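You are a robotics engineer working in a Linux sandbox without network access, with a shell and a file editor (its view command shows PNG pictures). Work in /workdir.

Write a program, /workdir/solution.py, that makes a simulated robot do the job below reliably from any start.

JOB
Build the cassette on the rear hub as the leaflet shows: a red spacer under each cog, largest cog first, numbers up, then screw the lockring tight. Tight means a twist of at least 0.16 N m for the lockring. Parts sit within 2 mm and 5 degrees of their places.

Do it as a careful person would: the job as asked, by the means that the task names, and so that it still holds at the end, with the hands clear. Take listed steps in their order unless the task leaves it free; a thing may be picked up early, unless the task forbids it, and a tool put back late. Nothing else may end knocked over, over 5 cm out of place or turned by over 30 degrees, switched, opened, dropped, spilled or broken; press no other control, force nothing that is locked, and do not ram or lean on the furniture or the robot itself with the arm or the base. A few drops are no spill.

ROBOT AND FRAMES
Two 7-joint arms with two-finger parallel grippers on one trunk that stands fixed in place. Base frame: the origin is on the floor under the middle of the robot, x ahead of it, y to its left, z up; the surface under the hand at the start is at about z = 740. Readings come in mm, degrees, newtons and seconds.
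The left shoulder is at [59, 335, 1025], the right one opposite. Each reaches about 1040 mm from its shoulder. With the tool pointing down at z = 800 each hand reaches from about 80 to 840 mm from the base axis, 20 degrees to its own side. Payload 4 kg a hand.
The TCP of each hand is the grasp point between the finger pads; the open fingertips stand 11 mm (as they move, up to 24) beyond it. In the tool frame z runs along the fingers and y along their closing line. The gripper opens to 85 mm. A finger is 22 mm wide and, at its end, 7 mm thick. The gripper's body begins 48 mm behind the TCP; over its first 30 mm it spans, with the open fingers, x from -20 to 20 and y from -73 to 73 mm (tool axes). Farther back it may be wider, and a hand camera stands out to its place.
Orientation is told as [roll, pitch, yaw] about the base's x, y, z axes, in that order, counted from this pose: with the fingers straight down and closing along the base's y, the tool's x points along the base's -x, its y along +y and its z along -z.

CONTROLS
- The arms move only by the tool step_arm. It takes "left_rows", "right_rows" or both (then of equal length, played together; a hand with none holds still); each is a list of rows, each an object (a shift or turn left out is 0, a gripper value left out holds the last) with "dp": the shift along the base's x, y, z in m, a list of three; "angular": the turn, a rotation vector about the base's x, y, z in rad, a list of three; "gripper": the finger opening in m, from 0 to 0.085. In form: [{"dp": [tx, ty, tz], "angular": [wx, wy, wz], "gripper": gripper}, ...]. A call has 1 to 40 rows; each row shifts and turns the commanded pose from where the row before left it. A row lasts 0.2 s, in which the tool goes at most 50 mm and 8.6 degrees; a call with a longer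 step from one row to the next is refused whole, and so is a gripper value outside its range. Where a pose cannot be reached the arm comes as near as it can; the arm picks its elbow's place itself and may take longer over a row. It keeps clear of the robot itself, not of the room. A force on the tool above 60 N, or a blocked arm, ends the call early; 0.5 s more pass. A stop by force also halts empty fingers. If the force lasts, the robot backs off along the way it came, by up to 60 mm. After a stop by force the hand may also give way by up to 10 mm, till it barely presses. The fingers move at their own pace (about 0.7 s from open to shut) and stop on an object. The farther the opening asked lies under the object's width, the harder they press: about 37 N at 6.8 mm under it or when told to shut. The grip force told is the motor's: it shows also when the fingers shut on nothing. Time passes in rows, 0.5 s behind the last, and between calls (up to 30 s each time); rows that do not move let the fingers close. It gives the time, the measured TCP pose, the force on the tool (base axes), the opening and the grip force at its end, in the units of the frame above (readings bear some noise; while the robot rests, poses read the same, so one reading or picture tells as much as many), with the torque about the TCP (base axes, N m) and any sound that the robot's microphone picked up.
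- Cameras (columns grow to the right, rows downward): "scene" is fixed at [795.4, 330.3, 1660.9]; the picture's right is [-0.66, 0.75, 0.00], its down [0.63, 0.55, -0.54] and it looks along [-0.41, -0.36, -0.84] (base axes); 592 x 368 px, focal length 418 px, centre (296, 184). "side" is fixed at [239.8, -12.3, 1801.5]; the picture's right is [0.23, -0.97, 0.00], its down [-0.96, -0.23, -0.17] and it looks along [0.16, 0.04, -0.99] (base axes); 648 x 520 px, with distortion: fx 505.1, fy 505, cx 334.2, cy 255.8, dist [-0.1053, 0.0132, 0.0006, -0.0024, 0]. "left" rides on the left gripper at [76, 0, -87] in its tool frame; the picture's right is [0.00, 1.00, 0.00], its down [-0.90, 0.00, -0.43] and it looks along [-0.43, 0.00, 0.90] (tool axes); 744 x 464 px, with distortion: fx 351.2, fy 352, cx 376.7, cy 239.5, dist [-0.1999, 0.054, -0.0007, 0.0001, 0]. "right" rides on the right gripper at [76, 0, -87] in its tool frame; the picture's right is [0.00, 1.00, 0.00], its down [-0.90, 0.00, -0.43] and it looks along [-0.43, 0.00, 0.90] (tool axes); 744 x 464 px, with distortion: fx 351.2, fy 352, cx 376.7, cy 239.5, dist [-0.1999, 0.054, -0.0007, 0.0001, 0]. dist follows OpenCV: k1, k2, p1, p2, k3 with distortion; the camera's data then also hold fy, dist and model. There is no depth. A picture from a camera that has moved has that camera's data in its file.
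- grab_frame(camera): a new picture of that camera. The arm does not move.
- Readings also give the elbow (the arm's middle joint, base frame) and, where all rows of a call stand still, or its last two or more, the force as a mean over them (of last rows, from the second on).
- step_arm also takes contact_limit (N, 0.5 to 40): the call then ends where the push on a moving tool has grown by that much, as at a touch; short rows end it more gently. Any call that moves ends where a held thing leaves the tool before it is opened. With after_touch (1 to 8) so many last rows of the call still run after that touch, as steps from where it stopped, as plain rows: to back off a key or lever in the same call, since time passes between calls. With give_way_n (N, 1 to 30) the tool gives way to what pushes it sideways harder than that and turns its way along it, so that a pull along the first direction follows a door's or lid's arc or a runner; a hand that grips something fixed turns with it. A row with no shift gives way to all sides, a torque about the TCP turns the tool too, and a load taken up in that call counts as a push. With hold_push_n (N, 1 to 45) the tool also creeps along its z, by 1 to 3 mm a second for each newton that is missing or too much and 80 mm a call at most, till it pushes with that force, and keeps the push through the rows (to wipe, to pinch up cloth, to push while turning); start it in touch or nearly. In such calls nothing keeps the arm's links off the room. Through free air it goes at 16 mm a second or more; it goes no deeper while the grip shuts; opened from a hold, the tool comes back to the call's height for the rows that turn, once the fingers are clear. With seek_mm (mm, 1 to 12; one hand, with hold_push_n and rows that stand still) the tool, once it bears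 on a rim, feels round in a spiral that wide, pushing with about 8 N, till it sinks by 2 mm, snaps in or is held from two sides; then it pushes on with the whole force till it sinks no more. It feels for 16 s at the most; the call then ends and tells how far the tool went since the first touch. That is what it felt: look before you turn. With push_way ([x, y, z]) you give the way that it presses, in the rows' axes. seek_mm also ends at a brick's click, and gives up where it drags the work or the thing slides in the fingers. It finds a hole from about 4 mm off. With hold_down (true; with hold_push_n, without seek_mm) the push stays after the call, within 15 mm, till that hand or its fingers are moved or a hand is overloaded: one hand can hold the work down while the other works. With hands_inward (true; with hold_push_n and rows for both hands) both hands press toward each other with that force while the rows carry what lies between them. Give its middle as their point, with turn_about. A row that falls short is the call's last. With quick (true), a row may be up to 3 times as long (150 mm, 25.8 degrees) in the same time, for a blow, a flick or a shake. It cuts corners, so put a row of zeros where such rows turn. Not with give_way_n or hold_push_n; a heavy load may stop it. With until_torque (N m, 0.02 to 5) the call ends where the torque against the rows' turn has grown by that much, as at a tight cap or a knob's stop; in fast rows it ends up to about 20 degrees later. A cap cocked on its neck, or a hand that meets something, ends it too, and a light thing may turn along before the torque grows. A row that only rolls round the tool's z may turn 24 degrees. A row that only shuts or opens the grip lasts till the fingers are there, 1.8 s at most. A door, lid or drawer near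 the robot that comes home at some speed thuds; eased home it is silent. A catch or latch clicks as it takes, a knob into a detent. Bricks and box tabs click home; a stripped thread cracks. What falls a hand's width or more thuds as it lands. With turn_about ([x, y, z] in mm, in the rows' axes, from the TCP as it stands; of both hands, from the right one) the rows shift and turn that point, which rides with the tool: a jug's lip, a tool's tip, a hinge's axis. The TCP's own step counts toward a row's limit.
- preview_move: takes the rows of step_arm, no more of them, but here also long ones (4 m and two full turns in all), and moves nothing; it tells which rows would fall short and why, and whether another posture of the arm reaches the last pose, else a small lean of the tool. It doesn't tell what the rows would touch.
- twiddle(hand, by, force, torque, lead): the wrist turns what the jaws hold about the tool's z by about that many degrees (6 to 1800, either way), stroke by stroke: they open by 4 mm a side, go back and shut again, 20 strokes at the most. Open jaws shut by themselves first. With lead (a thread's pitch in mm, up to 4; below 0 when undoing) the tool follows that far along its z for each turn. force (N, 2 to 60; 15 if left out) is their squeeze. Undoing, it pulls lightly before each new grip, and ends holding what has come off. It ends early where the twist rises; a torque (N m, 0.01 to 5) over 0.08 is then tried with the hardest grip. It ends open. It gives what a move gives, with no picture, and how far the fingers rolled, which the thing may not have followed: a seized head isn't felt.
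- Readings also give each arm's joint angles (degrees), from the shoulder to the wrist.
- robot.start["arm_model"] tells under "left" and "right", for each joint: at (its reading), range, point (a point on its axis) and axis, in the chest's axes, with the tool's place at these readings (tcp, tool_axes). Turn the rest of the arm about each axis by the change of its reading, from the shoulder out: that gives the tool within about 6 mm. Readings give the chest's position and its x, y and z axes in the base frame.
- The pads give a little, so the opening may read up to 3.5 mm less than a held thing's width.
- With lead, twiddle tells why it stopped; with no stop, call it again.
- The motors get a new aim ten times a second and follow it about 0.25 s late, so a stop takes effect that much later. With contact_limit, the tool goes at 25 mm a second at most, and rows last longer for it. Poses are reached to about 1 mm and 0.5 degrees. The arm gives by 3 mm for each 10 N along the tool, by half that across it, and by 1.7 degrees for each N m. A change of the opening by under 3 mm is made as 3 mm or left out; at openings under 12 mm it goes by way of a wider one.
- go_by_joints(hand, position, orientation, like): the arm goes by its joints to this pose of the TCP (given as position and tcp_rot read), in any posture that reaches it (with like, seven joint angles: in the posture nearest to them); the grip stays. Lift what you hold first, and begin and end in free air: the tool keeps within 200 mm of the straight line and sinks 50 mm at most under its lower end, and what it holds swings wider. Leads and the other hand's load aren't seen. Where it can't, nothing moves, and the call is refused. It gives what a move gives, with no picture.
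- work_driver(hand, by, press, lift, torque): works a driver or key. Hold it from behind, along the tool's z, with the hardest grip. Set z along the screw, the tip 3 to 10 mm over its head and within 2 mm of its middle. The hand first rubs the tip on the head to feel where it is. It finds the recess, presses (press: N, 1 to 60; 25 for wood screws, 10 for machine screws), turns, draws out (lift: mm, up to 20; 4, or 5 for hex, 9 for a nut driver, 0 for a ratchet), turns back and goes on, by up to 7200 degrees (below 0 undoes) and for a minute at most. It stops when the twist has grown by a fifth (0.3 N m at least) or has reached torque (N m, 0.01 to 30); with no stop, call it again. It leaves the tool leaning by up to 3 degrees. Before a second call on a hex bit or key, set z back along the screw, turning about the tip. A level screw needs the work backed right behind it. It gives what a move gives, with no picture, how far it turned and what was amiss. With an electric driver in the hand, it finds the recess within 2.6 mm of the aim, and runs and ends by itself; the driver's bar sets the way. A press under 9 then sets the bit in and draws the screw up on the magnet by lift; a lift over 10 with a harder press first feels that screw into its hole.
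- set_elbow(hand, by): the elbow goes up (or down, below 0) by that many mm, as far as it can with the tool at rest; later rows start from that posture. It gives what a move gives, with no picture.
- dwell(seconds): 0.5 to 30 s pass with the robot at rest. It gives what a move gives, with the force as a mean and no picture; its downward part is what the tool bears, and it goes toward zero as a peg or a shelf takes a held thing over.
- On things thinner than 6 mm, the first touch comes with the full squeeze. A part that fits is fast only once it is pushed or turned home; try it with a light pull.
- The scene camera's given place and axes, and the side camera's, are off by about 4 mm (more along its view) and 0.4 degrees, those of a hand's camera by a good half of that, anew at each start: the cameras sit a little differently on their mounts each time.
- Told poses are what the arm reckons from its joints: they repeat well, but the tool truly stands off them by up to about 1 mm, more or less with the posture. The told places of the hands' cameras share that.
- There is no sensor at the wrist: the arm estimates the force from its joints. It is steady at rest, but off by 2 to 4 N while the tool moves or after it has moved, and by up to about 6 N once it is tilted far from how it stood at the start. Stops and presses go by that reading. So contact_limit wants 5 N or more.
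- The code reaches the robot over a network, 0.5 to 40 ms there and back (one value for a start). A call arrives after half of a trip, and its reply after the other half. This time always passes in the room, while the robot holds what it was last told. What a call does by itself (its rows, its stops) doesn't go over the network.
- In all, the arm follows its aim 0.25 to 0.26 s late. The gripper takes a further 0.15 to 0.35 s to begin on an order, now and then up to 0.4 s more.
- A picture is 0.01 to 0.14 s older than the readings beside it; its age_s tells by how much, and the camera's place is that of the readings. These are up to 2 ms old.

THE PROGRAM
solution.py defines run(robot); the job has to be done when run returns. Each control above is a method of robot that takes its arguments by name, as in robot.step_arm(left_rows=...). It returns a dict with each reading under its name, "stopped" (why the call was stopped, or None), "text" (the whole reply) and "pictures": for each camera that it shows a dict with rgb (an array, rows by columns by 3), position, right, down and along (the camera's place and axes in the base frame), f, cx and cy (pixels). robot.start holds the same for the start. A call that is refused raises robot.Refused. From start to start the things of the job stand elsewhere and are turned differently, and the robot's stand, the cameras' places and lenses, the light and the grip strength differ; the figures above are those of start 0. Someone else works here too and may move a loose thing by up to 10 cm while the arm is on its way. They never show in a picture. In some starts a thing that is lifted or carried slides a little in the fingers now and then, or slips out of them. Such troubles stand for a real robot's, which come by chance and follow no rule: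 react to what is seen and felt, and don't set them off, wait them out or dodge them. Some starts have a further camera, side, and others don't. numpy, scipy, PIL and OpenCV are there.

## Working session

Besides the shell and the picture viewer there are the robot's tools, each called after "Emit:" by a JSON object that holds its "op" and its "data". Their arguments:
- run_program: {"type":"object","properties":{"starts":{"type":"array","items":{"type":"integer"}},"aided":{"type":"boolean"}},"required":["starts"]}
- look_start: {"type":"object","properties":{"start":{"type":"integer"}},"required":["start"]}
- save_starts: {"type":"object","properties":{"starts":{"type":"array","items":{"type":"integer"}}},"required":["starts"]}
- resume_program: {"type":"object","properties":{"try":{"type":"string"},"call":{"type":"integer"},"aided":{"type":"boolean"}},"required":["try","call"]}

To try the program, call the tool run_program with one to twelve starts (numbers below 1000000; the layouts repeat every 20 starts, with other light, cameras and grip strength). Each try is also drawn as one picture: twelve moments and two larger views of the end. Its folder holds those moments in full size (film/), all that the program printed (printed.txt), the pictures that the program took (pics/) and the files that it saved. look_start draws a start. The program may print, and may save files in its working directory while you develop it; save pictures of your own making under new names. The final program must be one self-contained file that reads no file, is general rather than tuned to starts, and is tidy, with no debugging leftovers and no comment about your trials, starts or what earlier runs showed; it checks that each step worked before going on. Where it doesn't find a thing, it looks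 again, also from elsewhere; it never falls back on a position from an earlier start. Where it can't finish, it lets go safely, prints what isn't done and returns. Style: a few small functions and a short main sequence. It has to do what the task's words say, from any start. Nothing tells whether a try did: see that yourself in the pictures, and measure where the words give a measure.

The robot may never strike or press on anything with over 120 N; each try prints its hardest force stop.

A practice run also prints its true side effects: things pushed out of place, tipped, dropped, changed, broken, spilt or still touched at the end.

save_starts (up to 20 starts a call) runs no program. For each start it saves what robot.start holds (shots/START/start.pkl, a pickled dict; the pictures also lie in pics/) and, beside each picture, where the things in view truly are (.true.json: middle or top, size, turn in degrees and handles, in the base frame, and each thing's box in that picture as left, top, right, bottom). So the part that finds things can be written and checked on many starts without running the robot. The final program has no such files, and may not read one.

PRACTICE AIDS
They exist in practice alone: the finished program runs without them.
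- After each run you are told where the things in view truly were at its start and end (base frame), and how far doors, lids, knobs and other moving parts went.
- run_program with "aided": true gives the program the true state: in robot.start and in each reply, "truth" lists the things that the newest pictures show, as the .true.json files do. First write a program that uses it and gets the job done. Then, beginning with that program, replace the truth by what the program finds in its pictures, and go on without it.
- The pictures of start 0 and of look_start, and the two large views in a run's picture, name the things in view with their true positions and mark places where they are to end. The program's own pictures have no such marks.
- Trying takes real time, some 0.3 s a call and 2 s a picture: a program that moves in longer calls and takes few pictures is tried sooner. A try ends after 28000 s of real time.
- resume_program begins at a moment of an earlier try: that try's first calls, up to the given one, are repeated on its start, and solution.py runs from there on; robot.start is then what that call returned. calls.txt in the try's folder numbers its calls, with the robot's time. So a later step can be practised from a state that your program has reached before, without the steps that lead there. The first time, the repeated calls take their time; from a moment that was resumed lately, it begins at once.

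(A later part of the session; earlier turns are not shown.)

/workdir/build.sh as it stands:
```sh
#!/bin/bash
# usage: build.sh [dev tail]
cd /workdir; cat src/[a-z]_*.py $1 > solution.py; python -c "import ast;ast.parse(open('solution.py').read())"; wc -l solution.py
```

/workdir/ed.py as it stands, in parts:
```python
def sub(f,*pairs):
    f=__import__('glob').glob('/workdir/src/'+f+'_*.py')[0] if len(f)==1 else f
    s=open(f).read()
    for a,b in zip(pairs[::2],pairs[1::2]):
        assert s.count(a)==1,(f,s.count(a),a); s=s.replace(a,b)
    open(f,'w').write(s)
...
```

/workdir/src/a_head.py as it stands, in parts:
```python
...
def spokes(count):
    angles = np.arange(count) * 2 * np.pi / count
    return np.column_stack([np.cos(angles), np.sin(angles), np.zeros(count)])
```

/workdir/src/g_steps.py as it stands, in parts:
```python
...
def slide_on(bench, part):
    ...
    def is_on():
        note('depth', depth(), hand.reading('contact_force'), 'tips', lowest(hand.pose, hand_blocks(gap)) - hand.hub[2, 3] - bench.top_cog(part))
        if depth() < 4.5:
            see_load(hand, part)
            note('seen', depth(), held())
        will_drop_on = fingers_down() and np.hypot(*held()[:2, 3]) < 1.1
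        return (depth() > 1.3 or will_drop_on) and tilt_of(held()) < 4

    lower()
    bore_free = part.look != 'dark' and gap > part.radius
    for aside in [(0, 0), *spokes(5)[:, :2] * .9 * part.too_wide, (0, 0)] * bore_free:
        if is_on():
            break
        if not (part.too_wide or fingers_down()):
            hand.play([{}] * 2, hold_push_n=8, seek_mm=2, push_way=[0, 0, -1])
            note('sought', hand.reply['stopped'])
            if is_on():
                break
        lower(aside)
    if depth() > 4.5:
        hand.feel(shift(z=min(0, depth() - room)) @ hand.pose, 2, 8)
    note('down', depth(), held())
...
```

```bash
cd /workdir && cat src/e_find.py src/f_grasp.py; cat lg.sh; cat ed.py
```

```text
# ---------------------------------------------------------------- finding the hub and the parts

class Bench:
    """What is known of the work: the hands, the parts in building order, the kit's posts."""

    def __init__(self, robot):
        self.robot = robot
        self.hands = [Hand(robot, 'left'), Hand(robot, 'right')]
        self.loose = [part for k, teeth in enumerate(TOOTH_COUNTS)
                      for part in (spacer(k + 1), cog(teeth))] + [lockring()]
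        self.built, self.posts = [], []
        self.hand = self.hands[0]

    @property
    def hub(self):
        return self.hands[0].hub

    def use(self, hand):
        """Make this the working hand, and clear the other out of its way."""
        self.hands[hand is self.hands[0]].park()
        self.hand = hand
        return hand

    def upright_hand(self):
        """Work with a hand that reaches the hub with its fingers straight down."""
        over = self.hub @ shift(z=60) @ TOOL_DOWN
        return self.use(min(self.hands, key=lambda hand: (max(hand.stretch(over), ARM_REACH),
                                                          hand is not self.hand)))

    def height(self, part):
        """How far a part's lower face is over the mat."""
        return part.pose[2, 3] - part.thickness - self.hub[2, 3] - STAND_FOOT

    def seat(self, part):
        """The height, from the axle's end, of the next part's lower face once it is on."""
        if part.look == 'dark':
            return SPLINE_TOP - 1.5
        return SPLINE_SEAT + sum(done.thickness for done in self.built)

    def top_cog(self, part):
        """The height of the cog that the fingertips meet when they put the next part on."""
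        return self.seat(part) - SPACER_THICKNESS * bool(part.teeth)


def stand_place(pictures):
    """Roughly where the hub's blue stand is: the bluest spot with green mat all round it."""
    score = 0
    for picture in pictures:
        (green, grid), (blue, _) = (picture.plan_view(look, np.array([550, 0, TABLE_Z]), 500, 4)
                                    for look in ('green', 'blue'))
        score = score + (cv2.blur((blue > .15) * 1.0, (19, 19))
                         * cv2.blur((green > .08) * 1.0, (55, 55)) ** 2)
    return grid[np.unravel_index(np.argmax(score), score.shape)]


def see_cap(picture, hub, half=0):
    """The hub's pose as the bright cap on its axle shows it, or None."""
    cap, guess = axle_cap(), hub @ shift(z=CAP_TOP)
    spots = ring_spots(picture, cap, guess[:3, 3], half, 4) if half else [guess[:3, 3]]
    pose, match = fit([picture], cap, [frame(spot, hub[:3, :3]) for spot in spots],
                      (4, 4, .01, .01, .01), 2.5)
    note('cap', pose, match)
    return frame(pose[:3, 3] - UP * CAP_TOP, hub[:3, :3]) if match > .6 else None


def calibrate(hand):
    """Find the hub and the camera's place on its mount: view the axle all round, then touch it."""
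    sights = []
    for roll, aside, height in ((40, 0, 110), (40, -60, 50), (40, 0, 40), (180, 0, 40),
                                (180, 30, 130), (320, 0, 40)):
        roll = 180 + (roll - 180) * hand.sign
        hand.move(hand.down_at(hand.hub[:3, 3], roll, shift(aside, 0, -height)), WIDE_OPEN)
        picture = hand.look()
        hub = see_cap(picture, hand.hub, 12 if sights else 45)
        if hub is not None:
            sights.append((picture, picture.pixels(hub[:3, 3] + UP * CAP_TOP)))
            hand.hub = hub
        elif not sights:
            break
    if len(sights) < 5:
        raise Trouble('the hub was not found')

    def misfit(values, touched):
        hand.mount_error = shift(*values[3:6]) @ turn('xyz', values[6:])
        errors = [values[3:6] / 2.5, values[6:] / .25, [(values[2] - z) / .1 for z in touched]]
        for picture, pixel in sights:
            picture.pose = picture.told @ hand.mount_error
            errors.append((picture.pixels(values[:3] + UP * CAP_TOP) - pixel) / .5)
        return np.concatenate(errors)

    def solve(*touched):
        found = least_squares(misfit, np.r_[hand.hub[:3, 3], np.zeros(6)], args=(touched,)).x
        note('calibration', found, misfit(found, touched)[6:])
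        hand.hub[:3, 3] = found[:3]
        misfit(found, touched)

    solve()
    above = hand.down_at(hand.hub[:3, 3], roll, shift(z=-finger_reach(0) - 12))
    hand.grip(0)
    hand.move(above)
    if not hand.feel(above @ shift(z=20), 1, 5):
        raise Trouble('the axle was not felt')
    solve((hand.pose @ shift(z=finger_reach(0)))[2, 3] - .08 * tilt_of(above))
    hand.rise()


def find_hub(bench):
    """Find the hub for both hands; if it is not where it seemed to be, look again from above."""
    pictures = [Picture(shot) for shot in bench.robot.start['pictures'].values()]
    for retry in bench.hands + [None]:
        for hand in bench.hands:
            hand.hub, hand.mount_error = shift(*stand_place(pictures) - UP * STAND_FOOT), np.eye(4)
        try:
            calibrate(bench.use(bench.hands[1]))
            bench.hands[0].hub = bench.hands[1].hub.copy()
            return calibrate(bench.use(bench.hands[0]))
        except Trouble:
            if retry is None:
                raise
            bench.use(retry).travel(retry.down_at(np.array([400, 100 * retry.sign, 1130]),
                                                  180 - 145 * retry.sign))
            pictures = [retry.look()]


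def lying_ways(part):
    """Turns that a part may have when it lies flat or leans on something."""
    leans = [turn('zyz', -way, tilt, way) for tilt, count in ((0, 1), (18, 6), (36, 10))
             for way in np.arange(count) * 360 / count]
    return np.array([lean @ spin for lean in leans for spin in part.spins])


def plausible(bench, part, pose):
    """Whether a part can rest there: on the bench or the hub, and not where another part is."""
    x, y, z = pose[:3, 3] - bench.hub[:3, 3]
    on_hub = np.hypot(x, y) < 50 and bench.seat(part) - 1 < z < 25
    on_bench = STAND_FOOT - 12 < z < STAND_FOOT + 45 and np.hypot(x, y) > 30
    taken = [other.pose[:3, 3] for other in bench.loose if other is not part
             and other.look == part.look and other.pose is not None]
    return (on_hub or on_bench) and all(np.linalg.norm(pose[:2, 3] - p[:2]) > 14 for p in taken)


def sightings(bench, picture, part, fussy):
    """Where a part may be in a picture of the kit, as (merit, pose); fussy keeps to the mat."""
    middle = bench.hub[:3, 3]
    spots = list(ring_spots(picture, part, middle + UP * (STAND_FOOT + 12), 330, 14))
    for height in (0, bench.seat(part) + part.thickness):
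        spots += list(ring_spots(picture, part, middle + UP * height, 35, 1))
    for spot in spots:
        pose, match = fit([picture], part, shift(*spot) @ lying_ways(part), reach=5)
        bore = picture.pixels(apply(pose, spokes(12) * .6 * part.band[0]))
        on_mat = np.sort(picture.read('green', bore))[-4] > .06
        away = np.linalg.norm(pose[:2, 3] - middle[:2])
        match -= .15 * sum(np.linalg.norm((pose - old)[:2, 3]) < 14 for old in part.doubted)
        if match > .62 and (not fussy or (match > .8 and (on_mat or away < 30))):
            yield match - away / 1000, pose


def overviews(bench):
    """Pictures of the kit, first from afar, then of each corner and from other sides."""
    for x, y, distance, roll in ((-10, 90, 430, 35), (110, 130, 300, 35), (-130, 150, 300, 35),
                                 (0, 60, 280, 270), (20, 250, 380, 100), (60, 40, 300, 130)):
        for hand in bench.hands:
            target = bench.hub[:3, 3] + [x, y * hand.sign, STAND_FOOT]
            offset = shift(.36 * distance - 76, 0, 87 - .93 * distance)
            with suppress(Trouble):
                bench.use(hand).travel(hand.down_at(target, 180 + (roll - 180) * hand.sign, offset),
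                                       WIDE_OPEN)
            yield hand.look()


def survey(bench):
    """Look over the kit till every loose part has a place; gives the pictures that it took."""
    pictures, views = [], overviews(bench)
    while missing := [part for part in bench.loose if part.pose is None]:
        pictures.append(next(views, None))
        if pictures[-1] is None:
            raise Trouble('not found: ' + ', '.join(part.name for part in missing))
        kinds = {(part.look, part.teeth): part for part in missing}
        seen = {kind: list(sightings(bench, pictures[-1], part, fussy=len(pictures) <= 6))
                for kind, part in kinds.items()}
        offers = [(*offer, part) for part in missing for offer in seen[part.look, part.teeth]]
        for merit, pose, part in sorted(offers, key=lambda offer: -offer[0]):
            if part.pose is None and plausible(bench, part, pose):
                part.pose = pose
                note('found', part.name, pose, merit)
    return pictures


def take_stock(bench):
    """Find every part. Raised ones stand on posts, and the cogs lie keyed as the hub is."""
    pictures = survey(bench)
    spacers = [part for part in bench.loose if part.look == 'red']
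    places = sorted((part.pose for part in spacers), key=lambda pose: np.hypot(*(pose - bench.hub)[:2, 3]))
    for part, pose in zip(spacers, places[:1] + places[:0:-1]):     # the handiest ones go on last
        part.pose = pose
    bench.posts = [(part.pose, 22 if part.teeth else 17) for part in bench.loose[:-1]
                   if bench.height(part) > 5]
    cogs, keyed = [part for part in bench.loose if part.teeth], []
    for picture in chain(pictures, overviews(bench)):
        poses = [read_number(picture, part, fit([picture], part, part.pose)[0]) for part in cogs]
        keyed += [pose[:2, 0] for pose in poses if pose is not None]
        if len(keyed) >= 5:
            for hand in bench.hands:
                hand.hub = shift(*hand.hub[:3, 3]) @ heading(np.median(keyed, axis=0))
            note('stock', bench.hub, len(keyed))
            return
    raise Trouble('the numbers on the cogs could not be read')


# ---------------------------------------------------------------- choosing a grasp

Grasp = namedtuple('Grasp', 'hand tool width on_mat')


def obstacles(bench, part):
    """Points near a part: on the hub and its stand, the posts, the leaflets and the other parts."""
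    def disc(pose, radius, z=0.0):
        return apply(pose, np.vstack([spokes(int(r) + 1) * r + UP * z
                                      for r in np.arange(radius, 0, -10)]))

    hub, mat = bench.hub, bench.hub @ shift(z=STAND_FOOT)
    clouds = [disc(mat, 48, 6), disc(hub, 9), disc(hub, 17, SPLINE_TOP), disc(mat @ shift(117), 13, 11)]
    clouds += [disc(hub, 30, z) for z in np.arange(SPLINE_SEAT - 1, STAND_FOOT, -15)]
    clouds += [disc(pose, radius, -2) for pose, radius in bench.posts]
    clouds += [disc(other.pose, other.radius) for other in bench.built + bench.loose
               if other is not part and other.pose is not None]
    clouds += [apply(mat, np.array([[182 + .6 * z, y, z] for z in range(0, 260, 20)
                                    for y in range(-500, 500, 20)]))]
    points = np.vstack(clouds)
    return points[np.linalg.norm(points - part.pose[:3, 3], axis=1) < 260]


def hand_blocks(width):
    """The gripper as blocks (x from, x to, |y| from, |y| to, front z) that reach back along z."""
    half, tips = min(width + 10, WIDE_OPEN) / 2, finger_reach(width)
    return np.array([[-11, 11, min(width, WIDE_OPEN) / 2, half + 8, tips],
                     [-14, 14, half, half + 20, tips - 22], [-20, 20, -99, 62 + half / 4, -32],
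                     [-52, 40, -99, 40, -66], [40, 92, -99, 16, -68], [-50, 85, -99, 50, -135]])


def clearance(tool, blocks, points):
    """The least room between the hand and some points, all along its way in."""
    x, y, z = apply(np.linalg.inv(tool), points).T[:, :, None]
    x0, x1, y0, y1, front = blocks.T
    return np.max([x0 - x, x - x1, y0 - abs(y), abs(y) - y1, z - front], 0).min()


def lowest(tool, blocks):
    corners = [(x, side * y1, front) for x0, x1, _, y1, front in blocks
               for x in (x0, x1) for side in (-1, 1)]
    return apply(tool, np.array(corners))[:, 2].min()


def grip_depth(bench, part):
    """How far past the middle of its rim to take a part, so that it still gets onto the splines."""
    if part.look == 'dark':
        return 6
    return np.clip(SPLINE_TOP - 4.5 - bench.top_cog(part) + part.thickness / 2, 4.4, DEEP_GRIP)


def grasps(part, face, depth, style):
    """Ways to take a part whose upper face is given: (tool pose, width, lean).

    'across' it; 'wedged', for a cog on its peg that is wider than the jaws open; 'by corners' of
    the pads on two teeth, for a cog that lies flat; or 'pinched' by them between bore and tooth.
    """
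    count, odd = part.teeth or 18, part.teeth % 2
    place, width, leans, corner = shift(), 2 * part.radius - .3, (0, -10, 10, -20, 20, -30, 30), 0
    if style == 'wedged':
        leans = leans[:5]
    elif style == 'by corners':
        place = turn('z', (180 - 90 * odd) / count) @ shift(odd * part.radius * np.pi / 2 / count)
        leans, corner = leans[5:], 9.6
    elif style == 'pinched':
        place = turn('z', 180 / count) @ shift(y=-(part.radius + BORE_RADIUS) / 2)
        width, leans, corner = part.radius - BORE_RADIUS, leans[5:], 9.6
    rim = face @ shift(z=-min(part.thickness, 4) / 2)
    flips = (0, 180) if odd else (0,)
    for spin, flip, lean in product(np.arange(count) * 360 / count, flips, leans):
        bite = depth - 8 * abs(np.sin(np.radians(lean))) * (depth < DEEP_GRIP and not corner)
        tool = rim @ turn('z', spin) @ place @ turn('z', flip) @ shift(WEDGE_OFFSET * (style == 'wedged'))
        tool = tool @ turn('y', lean) @ TOOL_DOWN
        yield tool @ shift(corner * np.sign(lean), 0, bite - finger_reach(width)), width, lean


def grasp_style(bench, part):
    """How deep and in which way the part can be taken where it lies."""
    flat = bench.height(part) < 3
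    if not part.too_wide:
        return (0, 'by corners') if flat and part.teeth else (grip_depth(bench, part), 'across')
    if abs(bench.height(part) + part.thickness - PEG_HEIGHT) < 4 and tilt_of(part.pose) < 4:
        return grip_depth(bench, part), 'wedged'
    return 0 if flat else 1.5, 'pinched'


def awkwardness(bench, hand, route):
    """A cost for going through poses near the arm's limits, far round or far to the other side."""
    rolls = np.array([hand.lean_and_roll(pose)[1] for pose in [hand.pose] + route])
    stretches = np.array([hand.stretch(pose) for pose in route])
    across = hand.sign * (bench.hub - route[0])[1, 3]
    return (np.abs(rolls[1] - [rolls[0], 180 - 145 * hand.sign]).sum() / 200 + stretches.max() / 200
            + max(0, stretches.max() - ARM_REACH, 290 - stretches.min(), abs(rolls[1:] - 180).max() - 165)
            + max(0, across - 110) / 20 + tilt_of(np.linalg.inv(route[0]) @ route[1]) / 6)


def plan_grasp(bench, part, hands):
    """The handiest grasp that is clear of things and in reach both here and at the hub."""
    points, (depth, style), options = obstacles(bench, part), grasp_style(bench, part), []
    for tool, width, lean in grasps(part, part.pose, depth, style):
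        blocks = hand_blocks(width)
        lack = max(0, bench.hub[2, 3] + STAND_FOOT - lowest(tool, blocks))
        tool = shift(z=lack) @ tool
        room = min(clearance(pose, blocks, points) for pose in (tool, shift(z=8) @ tool))
        cost = abs(lean) / (8 if depth == DEEP_GRIP else 3) + tilt_of(tool) / 20 + lack / 3 + .5 * max(0, 4 - room) + 3 * max(0, -room)
        cost += 3 * max(0, 1.5 + lack - depth) + (lean > 0) * .5
        cost += sum(2 * (np.trace(tool[:3, :3].T @ old[:3, :3]) > 2.8) for old in part.tried)
        for hand in hands:
            route = [hand.above(tool), tool, hand.hub @ shift(z=30) @ np.linalg.inv(part.pose) @ tool]
            options.append((cost + awkwardness(bench, hand, route), route,
                            Grasp(hand, tool, width, lack > 0 or depth == 0)))
    options.sort(key=lambda option: option[0])
    refused = []
    for cost, route, grasp in options:
        if not any(old.hand is grasp.hand and old.tool[:3, 2] @ grasp.tool[:3, 2] > .99 for old in refused):
            if bench.use(grasp.hand).can_reach(route):
                note('plan', part.name, style, grasp.hand.side, grasp.tool @ TOOL_DOWN, 'cost', cost, 'room', clearance(grasp.tool, hand_blocks(grasp.width), points))
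                return grasp
            refused.append(grasp)
    raise Trouble('it is out of reach')


#!/bin/bash
# compact log: lg.sh RUNGLOB
for r in runs/$1; do echo "== $r"; grep -v -E " (number|cap|calibration) " $r/log.txt | cut -c1-${2:-150}; done
def sub(f,*pairs):
    f=__import__('glob').glob('/workdir/src/'+f+'_*.py')[0] if len(f)==1 else f
    s=open(f).read()
    for a,b in zip(pairs[::2],pairs[1::2]):
        assert s.count(a)==1,(f,s.count(a),a); s=s.replace(a,b)
    open(f,'w').write(s)
def between(f,a,b,new):
    f=__import__('glob').glob('/workdir/src/'+f+'_*.py')[0]
    s=open(f).read(); i=s.index(a); j=s.index(b,i) if b else len(s)
    open(f,'w').write(s[:i]+new+s[j:])
```

```bash
cd /workdir && cat > e.py <<'EOF'
from ed import *
sub('g', """    bore_free = part.look != 'dark' and gap > part.radius
    for aside in [(0, 0), *spokes(5)[:, :2] * .9 * part.too_wide, (0, 0)] * bore_free:
        if is_on():
            break
""", """    retries = [(0, 0), *spokes(5)[:, :2] * .9, (0, 0)] if part.too_wide else [(0, 0)] * 3
    finger_in_bore = gap < part.radius
    for aside in retries:
        if part.look == 'dark' or finger_in_bore or is_on():
            break
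""")
EOF
python e.py && ./build.sh dev.py
```

```text
1107 solution.py
```

Emit:
{"op": "run_program", "data": {"starts": [0,60,151]}}

```text
start 0: the program ran to its end; ended at 990 s after 631 calls; force stops 0; side effects: none; picture: runs/048_start0/film.png
truly, at the start (base frame, mm): cassette spacer middle [374.0, 207.0, 755.0], turned -90.0 degrees; twenty-one-tooth cog middle [570.0, 186.0, 761.0], turned -90.0 degrees; cassette spacer middle [374.0, 138.0, 755.0], turned -90.0 degrees; nineteen-tooth cog middle [635.0, 90.0, 761.0], turned -90.0 degrees; cassette spacer middle [374.0, 69.0, 755.0], turned -90.0 degrees; seventeen-tooth cog middle [635.0, -88.0, 761.0], turned -90.0 degrees; cassette spacer middle [374.0, 0.0, 755.0], turned -90.0 degrees; sixteen-tooth cog middle [568.0, -190.0, 761.0], turned -90.0 degrees; cassette spacer middle [374.0, -69.0, 755.0], turned -90.0 degrees; fifteen-tooth cog middle [458.0, 198.0, 761.0], turned -90.0 degrees; cassette spacer middle [374.0, -138.0, 755.0], turned -90.0 degrees; fourteen-tooth cog middle [462.0, 103.0, 761.0], turned -90.0 degrees; cassette spacer middle [374.0, -207.0, 755.0], turned -90.0 degrees; thirteen-tooth cog middle [462.0, -103.0, 761.0], turned -90.0 degrees; cassette spacer middle [442.0, 0.0, 755.0], turned -90.0 degrees; twelve-tooth cog middle [458.0, -198.0, 761.0], turned -90.0 degrees
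truly, at the end (base frame, mm): cassette spacer middle [525.0, 0.0, 862.0], turned -91.0 degrees; twenty-one-tooth cog middle [525.0, 0.0, 856.0], turned -92.0 degrees; cassette spacer middle [525.0, 0.0, 871.0], turned -90.0 degrees; nineteen-tooth cog middle [525.0, 0.0, 860.0], turned -90.0 degrees; cassette spacer middle [525.0, 0.0, 880.0], turned -90.0 degrees; seventeen-tooth cog middle [525.0, 0.0, 864.0], turned -90.0 degrees; cassette spacer middle [525.0, 0.0, 884.0], turned -78.0 degrees; sixteen-tooth cog middle [525.0, 0.0, 869.0], turned -89.0 degrees; cassette spacer middle [525.0, 0.0, 875.0], turned -90.0 degrees; fifteen-tooth cog middle [525.0, 1.0, 873.0], turned -89.0 degrees; cassette spacer middle [525.0, 0.0, 867.0], turned -92.0 degrees; fourteen-tooth cog middle [525.0, 0.0, 878.0], turned -91.0 degrees; cassette spacer middle [525.0, 0.0, 858.0], turned -94.0 degrees; thirteen-tooth cog middle [525.0, 0.0, 882.0], turned -90.0 degrees; cassette spacer middle [525.0, 0.0, 853.0], turned -90.0 degrees; twelve-tooth cog middle [525.0, 0.0, 887.0], turned -91.0 degrees
  614 spacer 8: it slipped out of the fingers
  983 The cassette is built and the lockring is tight.
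sim 990 s, real 836 s, 90 pictures {'step_arm': 632, 'grab_frame': 92, 'preview_move': 6, 'twiddle': 74}

start 60: the program ran to its end; ended at 894 s after 578 calls; force stops 0; side effects: none; picture: runs/048_start60/film.png
truly, at the start (base frame, mm): cassette spacer middle [374.0, 207.0, 755.0], turned -90.0 degrees; twenty-one-tooth cog middle [570.0, 186.0, 761.0], turned -90.0 degrees; cassette spacer middle [374.0, 138.0, 755.0], turned -90.0 degrees; nineteen-tooth cog middle [635.0, 90.0, 761.0], turned -90.0 degrees; cassette spacer middle [374.0, 69.0, 755.0], turned -90.0 degrees; seventeen-tooth cog middle [635.0, -88.0, 761.0], turned -90.0 degrees; cassette spacer middle [374.0, 0.0, 755.0], turned -90.0 degrees; sixteen-tooth cog middle [568.0, -190.0, 761.0], turned -90.0 degrees; cassette spacer middle [374.0, -69.0, 755.0], turned -90.0 degrees; fifteen-tooth cog middle [458.0, 198.0, 761.0], turned -90.0 degrees; cassette spacer middle [374.0, -138.0, 755.0], turned -90.0 degrees; fourteen-tooth cog middle [462.0, 103.0, 761.0], turned -90.0 degrees; cassette spacer middle [374.0, -207.0, 755.0], turned -90.0 degrees; thirteen-tooth cog middle [462.0, -103.0, 761.0], turned -90.0 degrees; cassette spacer middle [442.0, 0.0, 755.0], turned -90.0 degrees; twelve-tooth cog middle [458.0, -198.0, 761.0], turned -90.0 degrees
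truly, at the end (base frame, mm): cassette spacer middle [525.0, 0.0, 862.0], turned -94.0 degrees; twenty-one-tooth cog middle [525.0, 0.0, 856.0], turned -90.0 degrees; cassette spacer middle [525.0, 0.0, 871.0], turned -90.0 degrees; nineteen-tooth cog middle [525.0, 0.0, 860.0], turned -91.0 degrees; cassette spacer middle [525.0, 0.0, 880.0], turned -90.0 degrees; seventeen-tooth cog middle [525.0, 0.0, 864.0], turned -89.0 degrees; cassette spacer middle [525.0, 0.0, 884.0], turned -90.0 degrees; sixteen-tooth cog middle [525.0, 0.0, 869.0], turned -90.0 degrees; cassette spacer middle [525.0, 0.0, 875.0], turned -87.0 degrees; fifteen-tooth cog middle [525.0, 0.0, 873.0], turned -90.0 degrees; cassette spacer middle [525.0, 0.0, 867.0], turned -90.0 degrees; fourteen-tooth cog middle [525.0, 0.0, 878.0], turned -90.0 degrees; cassette spacer middle [525.0, 0.0, 858.0], turned -91.0 degrees; thirteen-tooth cog middle [525.0, 0.0, 882.0], turned -90.0 degrees; cassette spacer middle [525.0, 0.0, 853.0], turned -89.0 degrees; twelve-tooth cog middle [525.0, 0.0, 887.0], turned -90.0 degrees
  888 The cassette is built and the lockring is tight.
sim 894 s, real 757 s, 85 pictures {'step_arm': 547, 'grab_frame': 98, 'preview_move': 6, 'twiddle': 66}

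start 151: the program ran to its end; ended at 1068 s after 678 calls; force stops 0; side effects: none; picture: runs/048_start151/film.png
truly, at the start (base frame, mm): cassette spacer middle [274.0, 107.0, 755.0], turned -90.0 degrees; twenty-one-tooth cog middle [470.0, 86.0, 761.0], turned -90.0 degrees; cassette spacer middle [274.0, 38.0, 755.0], turned -90.0 degrees; nineteen-tooth cog middle [535.0, -10.0, 761.0], turned -90.0 degrees; cassette spacer middle [274.0, -31.0, 755.0], turned -90.0 degrees; seventeen-tooth cog middle [535.0, -188.0, 761.0], turned -90.0 degrees; cassette spacer middle [274.0, -100.0, 755.0], turned -90.0 degrees; sixteen-tooth cog middle [468.0, -290.0, 761.0], turned -90.0 degrees; cassette spacer middle [274.0, -169.0, 755.0], turned -90.0 degrees; fifteen-tooth cog middle [358.0, 98.0, 761.0], turned -90.0 degrees; cassette spacer middle [274.0, -238.0, 755.0], turned -90.0 degrees; fourteen-tooth cog middle [362.0, 3.0, 761.0], turned -90.0 degrees; cassette spacer middle [274.0, -307.0, 755.0], turned -90.0 degrees; thirteen-tooth cog middle [362.0, -203.0, 761.0], turned -90.0 degrees; cassette spacer middle [342.0, -100.0, 755.0], turned -90.0 degrees; twelve-tooth cog middle [358.0, -298.0, 761.0], turned -90.0 degrees
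truly, at the end (base frame, mm): cassette spacer middle [425.0, -100.0, 858.0], turned -87.0 degrees; twenty-one-tooth cog middle [425.0, -100.0, 856.0], turned -91.0 degrees; cassette spacer middle [425.0, -100.0, 871.0], turned -85.0 degrees; nineteen-tooth cog middle [425.0, -100.0, 860.0], turned -89.0 degrees; cassette spacer middle [425.0, -100.0, 875.0], turned -88.0 degrees; seventeen-tooth cog middle [425.0, -100.0, 864.0], turned -90.0 degrees; cassette spacer middle [425.0, -100.0, 884.0], turned -89.0 degrees; sixteen-tooth cog middle [425.0, -100.0, 869.0], turned -90.0 degrees; cassette spacer middle [425.0, -100.0, 880.0], turned -89.0 degrees; fifteen-tooth cog middle [425.0, -100.0, 873.0], turned -90.0 degrees; cassette spacer middle [425.0, -100.0, 867.0], turned -88.0 degrees; fourteen-tooth cog middle [425.0, -100.0, 878.0], turned -89.0 degrees; cassette spacer middle [425.0, -100.0, 862.0], turned -92.0 degrees; thirteen-tooth cog middle [425.0, -99.0, 882.0], turned -90.0 degrees; cassette spacer middle [425.0, -100.0, 853.0], turned -89.0 degrees; twelve-tooth cog middle [425.0, -99.0, 887.0], turned -90.0 degrees
 1061 The cassette is built and the lockring is tight.
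sim 1068 s, real 847 s, 91 pictures {'step_arm': 629, 'grab_frame': 89, 'preview_move': 7, 'twiddle': 82}
```

```bash
cd /workdir && ./lg.sh '048_start0' 170 | tail -90
```

```text
  476 p57 picked [373.4, -68.5, 769.8]/[0.2, 0.4, -19.9] 40.8 [-2.4, 0.8, -0.7]
  484 p58 load [-0.1, -0.0, 0.3]/[-0.3, 0.3, -0.1] 0.98
  487 p58 aim [-0.5, 0.0, -1.7]/[0.0, -0.1, 0.2]
  489 p58 depth 6.82 [-2.7, 1.4, 2.1] tips -0.38
  491 p58 down 6.82 [-0.3, 0.1, -10.2]/[0.0, -0.1, -0.3]
  496 p59 seated [0.2, -0.2, 2.7]/[2.5, 0.9, 0.0] 0.64
  504 p59 pressed -17.38 [-1.7, 1.6, 1.4]
  506 p59 ## on the hub: spacer 6
  506 p59 plan 14T cog across left [460.7, 102.5, 771.7]/[-0.0, -0.1, -0.0] cost 3.13 room 7.71
  510 p61 examine 14T cog [461.2, 103.3, 762.4]/[-0.0, 0.0, 0.0] 1.0 [1.0, 0.9914289712905884]
  510 p61 plan 14T cog across left [461.2, 103.3, 771.3]/[-0.0, 0.0, 0.0] cost 3.1 room 7.03
  517 p61 picked [461.0, 102.6, 771.8]/[0.2, -0.2, -0.2] 60.8 [-2.4, 0.5, 1.3]
  525 p62 load [-1.7, -0.8, 1.3]/[3.4, -0.7, -0.2] 0.88
  528 p63 load [0.4, 0.2, -0.4]/[0.0, 0.2, 0.0] 0.87
  530 p63 aim [0.5, 0.3, -2.7]/[-0.1, 0.0, -0.2]
  533 p63 depth 5.11 [-0.8, -1.3, 2.7] tips -1.52
  534 p63 down 5.21 [0.5, 0.1, -9.4]/[0.4, -0.2, 0.3]
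  539 p64 seated [-0.2, 0.1, 0.2]/[0.3, -0.6, -0.8] 0.84
  539 p64 ## on the hub: 14T cog
  539 p64 plan spacer 7 across left [373.4, 68.5, 769.5]/[0.3, 1.1, 0.0] cost 3.39 room 3.61
  543 p66 examine spacer 7 [373.2, 69.2, 757.8]/[-0.0, 0.0, -0.0] 1.0 [1.0, 1.0]
  543 p66 plan spacer 7 across left [373.2, 69.2, 771.8]/[-0.0, 0.0, -0.0] cost 3.62 room 2.97
  550 p66 picked [373.1, 69.6, 772.4]/[0.1, -0.1, 0.2] 41.2 [-2.0, -0.8, 0.2]
  557 p67 load [0.7, 0.4, -0.8]/[-0.1, 0.7, 0.1] 0.97
  560 p67 aim [0.0, -0.1, -1.7]/[-0.2, -0.1, 0.0]
  562 p67 depth 5.95 [1.2, 0.4, 2.4] tips -0.33
  563 p67 down 6.05 [0.4, 0.1, -9.4]/[-0.1, -0.1, 0.0]
  568 p68 seated [0.1, -0.0, 0.3]/[0.2, -0.2, -0.0] 0.69
  568 p68 ## on the hub: spacer 7
  568 p68 plan 13T cog across left [461.0, -103.2, 774.6]/[-0.8, -0.4, 0.0] cost 3.31 room 6.38
  573 p70 examine 13T cog [461.5, -102.6, 762.4]/[-0.0, 0.0, 0.0] 1.0 [1.0, 0.9934210777282715]
  573 p70 plan 13T cog across left [461.5, -102.6, 774.7]/[-0.0, 0.0, 0.0] cost 3.24 room 5.62
  580 p70 picked [460.4, -102.5, 774.6]/[-0.0, -0.5, -0.2] 56.8 [-1.6, -0.6, 0.6]
  588 p71 load [-0.2, -0.1, -0.3]/[-0.7, -1.7, -0.0] 0.87
  591 p71 aim [0.1, -1.2, -3.0]/[0.0, 0.0, -0.1]
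  593 p71 depth 4.77 [-0.6, -0.3, 1.2] tips -0.55
  594 p71 down 4.97 [0.4, 0.0, -9.2]/[-0.2, -0.1, -0.1]
  599 p72 seated [-0.4, 0.1, -0.0]/[0.1, -1.2, -0.2] 0.86
  599 p72 ## on the hub: 13T cog
  599 p72 plan spacer 8 across left [373.2, -0.8, 771.6]/[-0.2, 0.0, -20.0] cost 3.38 room 3.61
  603 p74 examine spacer 8 [373.3, 0.4, 757.7]/[-0.0, 0.0, 0.4] 1.0 [0.9846040606498718, 0.9969742894172668]
  603 p74 plan spacer 8 across left [373.3, 0.4, 773.6]/[-0.0, 0.0, -19.6] cost 3.95 room 2.34
  610 p74 picked [372.9, 0.6, 774.2]/[0.2, -0.1, -19.9] 40.8 [-1.6, -0.1, 0.7]
  614 p74 ## spacer 8: it slipped out of the fingers
  616 p75 seated [0.0, -0.0, 0.4]/[-0.1, -0.1, 0.0] 0.03
  618 p76 found spacer 8 [435.5, -3.3, 755.5]/[4.3, -16.8, 3.8] 0.91
  621 p76 plan spacer 8 across right [431.0, -4.8, 770.7]/[-1.9, -17.2, 24.8] cost 4.47 room 3.33
  627 p78 examine spacer 8 [435.7, -2.2, 757.1]/[6.7, -18.6, -3.2] 0.98 [1.0, 0.9587932229042053]
  627 p78 plan spacer 8 across right [430.5, -3.8, 772.1]/[-0.3, -19.7, 17.9] cost 4.61 room 3.1
  634 p78 picked [430.5, -4.0, 772.5]/[-0.4, -19.7, 18.3] 40.8 [0.7, 1.3, 0.1]
  641 p79 load [-0.7, 0.2, 1.2]/[-0.3, 0.7, 0.1] 0.98
  644 p79 aim [-0.4, -0.5, -2.2]/[0.1, 0.3, 0.0]
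  646 p79 depth 1.12 [-1.1, 0.3, -0.4] tips -0.15
  646 p80 load [-0.0, 0.0, -0.9]/[0.7, -1.5, -0.1] 0.96
  646 p80 seen 1.98 [-0.1, -0.3, -5.4]/[0.8, -1.6, -0.0]
  646 p80 down 1.98 [-0.1, -0.3, -5.4]/[0.8, -1.6, -0.0]
  651 p81 seated [0.1, 0.1, 0.3]/[-0.7, 1.6, -0.0] 0.81
  651 p81 ## on the hub: spacer 8
  651 p81 plan 12T cog across right [457.1, -198.3, 776.7]/[-0.5, -0.7, -30.0] cost 3.27 room 4.41
  656 p83 examine 12T cog [457.5, -197.4, 763.1]/[-0.0, -0.0, 0.3] 0.99 [1.0, 0.9749162197113037]
  656 p83 plan 12T cog across right [457.5, -197.4, 777.7]/[0.0, -0.0, -29.7] cost 3.45 room 3.42
  663 p83 picked [457.6, -196.4, 778.2]/[-0.3, -0.1, -30.1] 52.8 [-2.3, -2.1, 2.4]
  671 p84 load [0.7, 0.9, -0.4]/[-0.6, -1.9, 0.0] 0.86
  673 p84 aim [0.2, 0.0, -2.9]/[-0.6, 0.1, 0.2]
  675 p84 depth 2.21 [-2.2, -0.5, 6.2] tips -0.28
  675 p85 load [-0.1, -0.3, -0.3]/[-1.0, -1.2, 0.0] 0.75
  675 p85 seen 2.5 [0.4, -0.4, -6.7]/[-0.7, -1.5, -0.3]
  675 p85 down 2.5 [0.4, -0.4, -6.7]/[-0.7, -1.5, -0.3]
  681 p86 seated [0.1, -0.4, -0.2]/[-0.6, -0.3, -0.4] 0.83
  681 p86 ## on the hub: 12T cog
  681 p86 plan lockring across right [644.4, -1.1, 767.0]/[0.6, -1.7, -40.3] cost 4.17 room 5.94
  686 p88 examine lockring [641.8, 0.1, 758.5]/[0.0, -0.0, -0.0] 0.91 [0.9142670035362244, 0.8975951671600342]
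  686 p88 plan lockring across right [641.8, 0.1, 772.3]/[0.0, -0.0, -40.0] cost 3.72 room 6.81
  693 p88 picked [641.6, 0.7, 772.4]/[-0.1, -0.3, -40.3] 39.6 [0.0, -0.3, 2.2]
  699 p89 load [-0.6, 0.7, 0.1]/[-1.7, -1.8, 0.0] 0.87
  705 p89 aim [-0.8, -0.1, 5.3]/[-0.2, -0.1, 0.1]
  707 p89 down 1.52 [-0.1, -0.2, 2.5]/[-0.2, -0.1, 0.1]
  713 p90 seated [0.1, 0.0, -0.3]/[0.1, -0.1, -0.0] 0.74
  713 p90 ## on the hub: lockring
  790 p90 twiddle None [525.4, 0.1, 913.4]/[0.8, -0.6, 25.7] 58.8
  836 p90 twiddle None [525.1, 0.6, 912.5]/[0.5, 0.2, 175.6] 58.4
  847 p90 pressed 0.27 [-0.4, 2.1, 1.3]
  869 p90 twists 0.1 [0.18, 0.04, 0.04, 0.1, 0.18, 0.13, 0.16, 0.11, 0.06, 0.07, 0.14, 0.05] 37.0
  893 p90 twiddle the twist at the wrist rose to the torque asked for [524.9, -0.1, 912.9]/[-0.1, 0.2, 112.7] 58.8
  906 p90 pressed -0.13 [-0.9, -0.5, -0.1]
  928 p90 twists 0.47 [0.6, 0.61, 0.6, 0.49, 0.38, 0.32, 0.44, 0.62, 0.56, 0.5, 0.39, 0.43] 36.7
  949 p90 twiddle the twist at the wrist rose to the torque asked for [525.5, 0.8, 912.8]/[-0.2, -0.0, -152.0] 58.8
  959 p90 pressed -0.13 [-1.1, 0.4, 0.2]
  982 p90 twists 0.54 [0.52, 0.62, 0.68, 0.58, 0.52, 0.51, 0.59, 0.63, 0.56, 0.47, 0.39, 0.5] 36.1
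  983 p90 ## The cassette is built and the lockring is tight.
```

View /workdir/runs/048_start0/film.png

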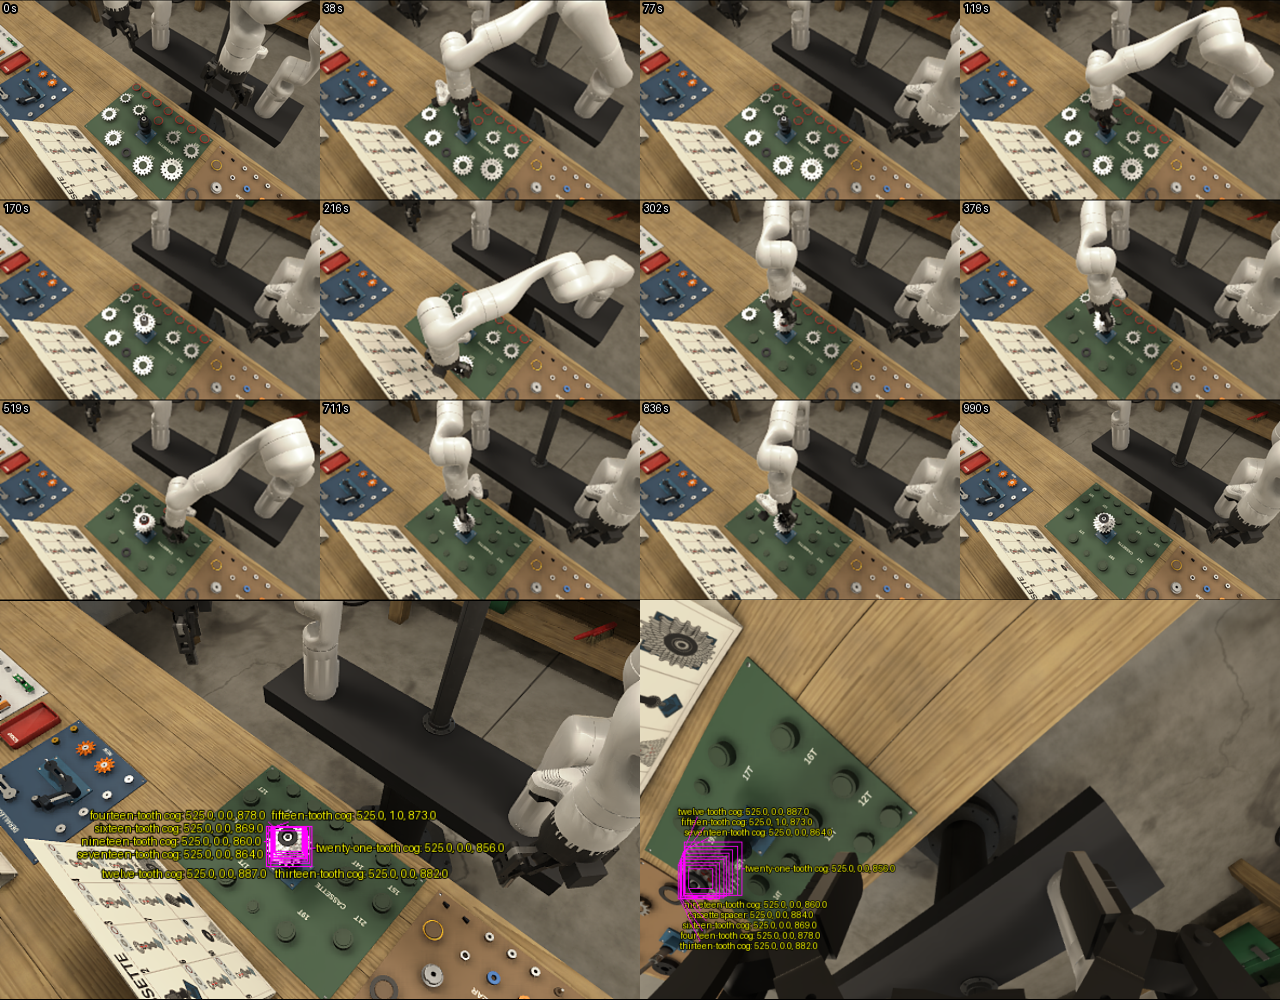

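```bash
cd /workdir && ./lg.sh '048_start[16]*' 170 | grep -E "==|##|sought|twi|pressed|seen" | grep -v "on the hub: [0-9s]"; ./lg.sh '048_start151' 170 | sed -n 1,60p
```

```text
== runs/048_start151
  498 p60 pressed -17.68 [-1.0, 1.4, 0.4]
  560 p68 seen 3.03 [-0.5, 0.2, -6.4]/[-0.9, -1.1, -0.1]
  594 p74 seen 3.85 [0.4, 0.1, -8.0]/[0.2, 0.1, 0.4]
  625 p80 seen 4.64 [0.6, -0.0, -8.0]/[0.4, 1.4, -0.2]
  654 p85 seen 3.55 [0.4, 0.2, -7.7]/[-0.3, -0.9, -0.5]
  695 p91 ## on the hub: lockring
  776 p91 twiddle None [425.5, -99.7, 912.8]/[0.6, 0.3, -7.6] 58.3
  812 p91 twiddle None [425.0, -99.5, 912.5]/[0.2, -0.2, -7.3] 58.3
  817 p91 pressed -0.44 [0.1, 2.4, -0.5]
  842 p91 twists -0.04 [0.06, 0.06, -0.04, -0.09, 0.01, 0.06, -0.06, 0.04, -0.08, -0.11, -0.03, -0.09] 40.7
  864 p91 twiddle the twist at the wrist rose to the torque asked for [425.1, -99.2, 913.0]/[0.2, -0.2, 134.5] 58.7
  876 p91 pressed -0.44 [-1.3, 2.2, -0.8]
  898 p91 twists 0.44 [0.36, 0.32, 0.44, 0.61, 0.4, 0.37, 0.34, 0.39, 0.56, 0.43, 0.43, 0.39] 41.0
  919 p91 twiddle the twist at the wrist rose to the torque asked for [425.3, -99.6, 913.2]/[0.1, -0.1, -155.2] 58.3
  929 p91 pressed -0.64 [-1.0, 1.9, -0.3]
  952 p91 twists -0.1 [-0.01, -0.05, -0.1, -0.15, -0.16, -0.08, -0.14, -0.01, -0.01, -0.08, -0.18, -0.1] 32.0
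  973 p91 twiddle the twist at the wrist rose to the torque asked for [425.3, -99.1, 913.3]/[0.3, -0.0, -153.9] 58.3
  983 p91 pressed -0.54 [-0.3, 1.5, -0.1]
 1006 p91 twists 0.37 [0.36, 0.34, 0.44, 0.41, 0.4, 0.37, 0.38, 0.36, 0.48, 0.32, 0.25, 0.24] 40.9
 1027 p91 twiddle the twist at the wrist rose to the torque asked for [425.2, -99.4, 913.4]/[-0.1, -0.1, -154.9] 58.3
 1037 p91 pressed -0.64 [0.7, 1.2, 0.2]
 1060 p91 twists 0.41 [0.3, 0.23, 0.29, 0.53, 0.43, 0.4, 0.41, 0.54, 0.53, 0.33, 0.35, 0.3] 41.0
 1061 p91 ## The cassette is built and the lockring is tight.
== runs/048_start60
  214 p27 pressed -35.08 [-1.3, -0.5, 2.5]
  604 p75 seen 2.27 [0.5, 0.3, -5.6]/[1.5, -1.7, -0.3]
  633 p80 seen 4.02 [0.7, -0.5, -8.2]/[-0.6, -0.9, -0.0]
  670 p85 ## on the hub: lockring
  748 p85 twiddle None [525.3, 0.0, 911.7]/[0.2, -0.7, 25.5] 58.3
  795 p85 twiddle None [525.1, 0.0, 912.4]/[-0.1, -0.4, 175.7] 58.3
  805 p85 pressed -0.03 [-1.0, 1.1, 3.3]
  828 p85 twists 0.2 [0.14, 0.05, 0.17, 0.19, 0.23, 0.27, 0.17, 0.17, 0.16, 0.25, 0.1, 0.28] 39.4
  851 p85 twiddle the twist at the wrist rose to the torque asked for [524.9, -0.2, 912.3]/[-0.2, 0.1, 111.7] 58.9
  864 p85 pressed -0.33 [-1.9, 1.1, 2.6]
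  886 p85 twists 0.56 [0.58, 0.66, 0.72, 0.83, 0.49, 0.36, 0.44, 0.71, 0.62, 0.51, 0.44, 0.5] 39.9
  888 p85 ## The cassette is built and the lockring is tight.
== runs/048_start151
   59 p13 found spacer 1 [341.7, -99.6, 755.5]/[-1.3, 0.4, 0.0] 0.92
   59 p13 found lockring [441.1, -10.7, 753.3]/[0.6, 0.3, 0.1] 0.9
   59 p13 found 13T cog [361.1, -201.7, 762.3]/[-0.7, -0.2, -0.0] 0.88
   59 p13 found 14T cog [360.6, 3.9, 764.2]/[0.0, -0.0, 0.0] 0.88
   59 p13 found 19T cog [532.8, -8.9, 763.5]/[0.0, -0.2, 0.1] 0.85
   59 p13 found spacer 2 [273.4, -99.8, 755.4]/[-1.0, 0.3, -0.2] 0.85
   59 p13 found spacer 3 [273.4, -169.2, 755.1]/[-1.0, -0.1, -0.1] 0.83
   59 p13 found 21T cog [467.9, 86.5, 764.1]/[0.1, -0.2, -0.0] 0.81
   59 p13 found 16T cog [466.8, -288.4, 762.3]/[-0.6, -0.5, 0.1] 0.81
   59 p13 found spacer 4 [273.3, 38.9, 756.0]/[-0.2, 1.5, 0.2] 0.79
   59 p13 found spacer 5 [273.5, -238.7, 754.6]/[-1.4, -0.0, -0.1] 0.79
   59 p13 found 12T cog [357.1, -296.6, 762.1]/[-0.6, -0.5, 0.0] 0.79
   59 p13 found 15T cog [356.6, 98.5, 763.7]/[0.1, 0.3, 0.1] 0.79
   59 p13 found spacer 6 [273.6, -308.2, 754.3]/[-1.6, 0.0, -0.2] 0.74
   87 p14 found 17T cog [532.6, -186.1, 764.8]/[-0.3, -0.7, 0.0] 0.84
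   87 p14 found spacer 7 [272.7, -29.1, 756.4]/[1.9, 0.1, -0.2] 0.83
   87 p14 found spacer 8 [272.5, 110.1, 756.2]/[2.1, -0.1, 0.2] 0.74
   87 p14 stock [424.4, -99.7, 895.2]/[0.0, 0.0, 0.0] 7
   87 p14 plan spacer 1 across right [341.7, -99.4, 767.7]/[-1.3, 0.4, 0.0] cost 4.45 room 0.34
   94 p16 examine spacer 1 [341.2, -99.1, 758.8]/[-0.0, 0.0, -0.1] 1.0 [0.9984436631202698, 0.9960496425628662]
   94 p16 plan spacer 1 across right [341.2, -99.1, 770.7]/[-0.0, 0.0, -0.1] cost 3.74 room 1.37
  100 p16 picked [341.7, -99.5, 770.5]/[0.1, -0.1, 0.1] 40.9 [0.4, -1.5, 0.0]
  108 p17 load [-0.6, 0.5, 0.7]/[-0.1, -0.2, -0.0] 0.81
  111 p17 aim [0.2, 0.2, -1.7]/[0.3, 0.1, 0.3]
  113 p17 depth 7.19 [-1.5, -1.7, 1.4] tips 20.62
  117 p17 down 32.89 [-0.6, -0.0, -36.3]/[-0.2, 0.2, 0.0]
  122 p18 seated [-0.3, 0.1, 0.4]/[0.9, -1.6, -0.0] 0.56
  122 p18 ## on the hub: spacer 1
  124 p18 plan 21T cog wedged left [487.7, 89.5, 765.8]/[0.0, -0.2, 8.5] cost 3.11 room 13.43
  129 p20 examine 21T cog [469.6, 86.1, 762.1]/[-0.0, 0.0, 0.1] 1.0 [1.0, 1.0]
  129 p20 plan 21T cog wedged left [489.4, 89.1, 763.7]/[-0.0, 0.0, 8.6] cost 3.09 room 11.23
  140 p20 picked [489.2, 88.4, 766.3]/[0.0, 0.0, 8.4] 86.5 [2.3, -1.8, -1.9]
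  148 p21 load [-0.5, -0.3, 0.8]/[0.2, 0.6, -1.8] 0.87
  151 p21 aim [0.2, 0.6, -3.3]/[-0.2, 0.1, 0.2]
  153 p21 depth 7.17 [0.8, 0.8, 0.3] tips 23.08
  157 p21 down 33.77 [0.4, -0.5, -38.0]/[0.2, 0.1, -0.2]
  164 p22 seated [-0.1, -0.2, 0.4]/[-0.1, 0.2, -1.3] 0.89
  164 p22 ## on the hub: 21T cog
  164 p22 plan spacer 2 across left [272.5, 109.6, 768.1]/[2.1, -0.1, 0.2] cost 3.58 room 3.61
  168 p24 examine spacer 2 [273.4, 107.3, 757.4]/[0.0, 0.0, -0.2] 1.0 [1.0, 0.9855186343193054]
  168 p24 plan spacer 2 across left [273.4, 107.3, 769.3]/[0.0, -0.0, 99.8] cost 4.51 room 3.18
  180 p24 picked [273.2, 107.2, 769.9]/[-0.3, -0.2, 99.9] 40.9 [0.3, 0.7, 2.7]
  188 p25 load [-0.6, -0.4, 0.6]/[-0.4, 0.4, -0.0] 0.96
  190 p25 aim [0.9, -0.0, -2.5]/[-0.0, 0.1, -0.2]
  193 p25 depth 6.49 [0.2, -0.8, -0.6] tips 17.48
  196 p25 down 23.39 [-0.2, -0.5, -26.8]/[0.1, -0.4, -0.2]
  203 p26 seated [0.1, 0.1, 0.8]/[-1.0, -0.7, 0.0] 0.58
  203 p26 ## on the hub: spacer 2
  206 p26 plan 19T cog across right [532.8, -8.9, 766.6]/[0.0, -0.2, 0.1] cost 3.08 room 18.48
  216 p28 examine 19T cog [533.8, -9.0, 763.6]/[0.0, 0.0, 0.1] 0.98 [1.0, 0.9505853056907654]
  216 p28 plan 19T cog across right [533.8, -9.0, 766.7]/[0.0, 0.0, 0.1] cost 3.06 room 18.46
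  223 p28 picked [533.9, -8.8, 767.4]/[-0.0, -0.3, -0.1] 80.8 [0.1, 0.1, 0.4]
  231 p29 load [0.4, 0.8, -0.8]/[0.8, -0.2, -0.0] 0.73
  234 p29 aim [0.5, 0.2, -3.0]/[-0.3, 0.1, 0.1]
  236 p29 depth 6.91 [2.8, -0.2, -0.6] tips 17.83
  239 p29 down 26.01 [-0.1, 0.3, -30.2]/[0.2, -0.2, 0.1]
  244 p30 seated [-0.6, 0.0, 0.7]/[-0.1, -0.2, 0.5] 0.71
  244 p30 ## on the hub: 19T cog
  244 p30 plan spacer 3 across right [277.0, -310.8, 770.0]/[-1.3, 19.0, -40.6] cost 8.39 room 3.51
```

```bash
cd /workdir && grep -n -E "" runs/048_start151/calls.txt | awk 'NR>=590 && NR<=650' | cut -c1-260; ls runs/048_start151
```

```text
590:590 900.2 s step_arm
591:591 901.1 s step_arm
592:592 902.8 s step_arm
593:593 903.8 s step_arm
594:594 905.5 s step_arm
595:595 918.9 s twiddle
596:596 919.8 s step_arm
597:597 924.7 s step_arm
598:598 925.8 s step_arm
599:599 929.1 s step_arm
600:600 930.6 s step_arm
601:601 931.5 s step_arm
602:602 936.2 s step_arm
603:603 937.2 s step_arm
604:604 939.0 s step_arm
605:605 940.5 s step_arm
606:606 942.0 s step_arm
607:607 942.9 s step_arm
608:608 943.8 s step_arm
609:609 944.8 s step_arm
610:610 945.7 s step_arm
611:611 946.6 s step_arm
612:612 947.5 s step_arm
613:613 948.4 s step_arm
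614:614 949.3 s step_arm
615:615 950.2 s step_arm
616:616 951.1 s step_arm
617:617 952.0 s step_arm
618:618 954.0 s step_arm
619:619 954.9 s step_arm
620:620 956.6 s step_arm
621:621 957.5 s step_arm
622:622 959.2 s step_arm
623:623 973.2 s twiddle
624:624 974.1 s step_arm
625:625 979.0 s step_arm
626:626 980.1 s step_arm
627:627 983.4 s step_arm
628:628 984.9 s step_arm
629:629 985.8 s step_arm
630:630 990.5 s step_arm
631:631 991.4 s step_arm
632:632 993.1 s step_arm
633:633 994.9 s step_arm
634:634 995.9 s step_arm
635:635 996.8 s step_arm
636:636 997.7 s step_arm
637:637 998.6 s step_arm
638:638 999.5 s step_arm
639:639 1000.4 s step_arm
640:640 1001.3 s step_arm
641:641 1002.2 s step_arm
642:642 1003.2 s step_arm
643:643 1004.1 s step_arm
644:644 1005.0 s step_arm
645:645 1005.9 s step_arm
646:646 1007.4 s step_arm
647:647 1008.3 s step_arm
648:648 1010.0 s step_arm
649:649 1011.0 s step_arm
650:650 1012.7 s step_arm
calls.txt
film
film.png
log.txt
pics
printed.txt
solution.py
```

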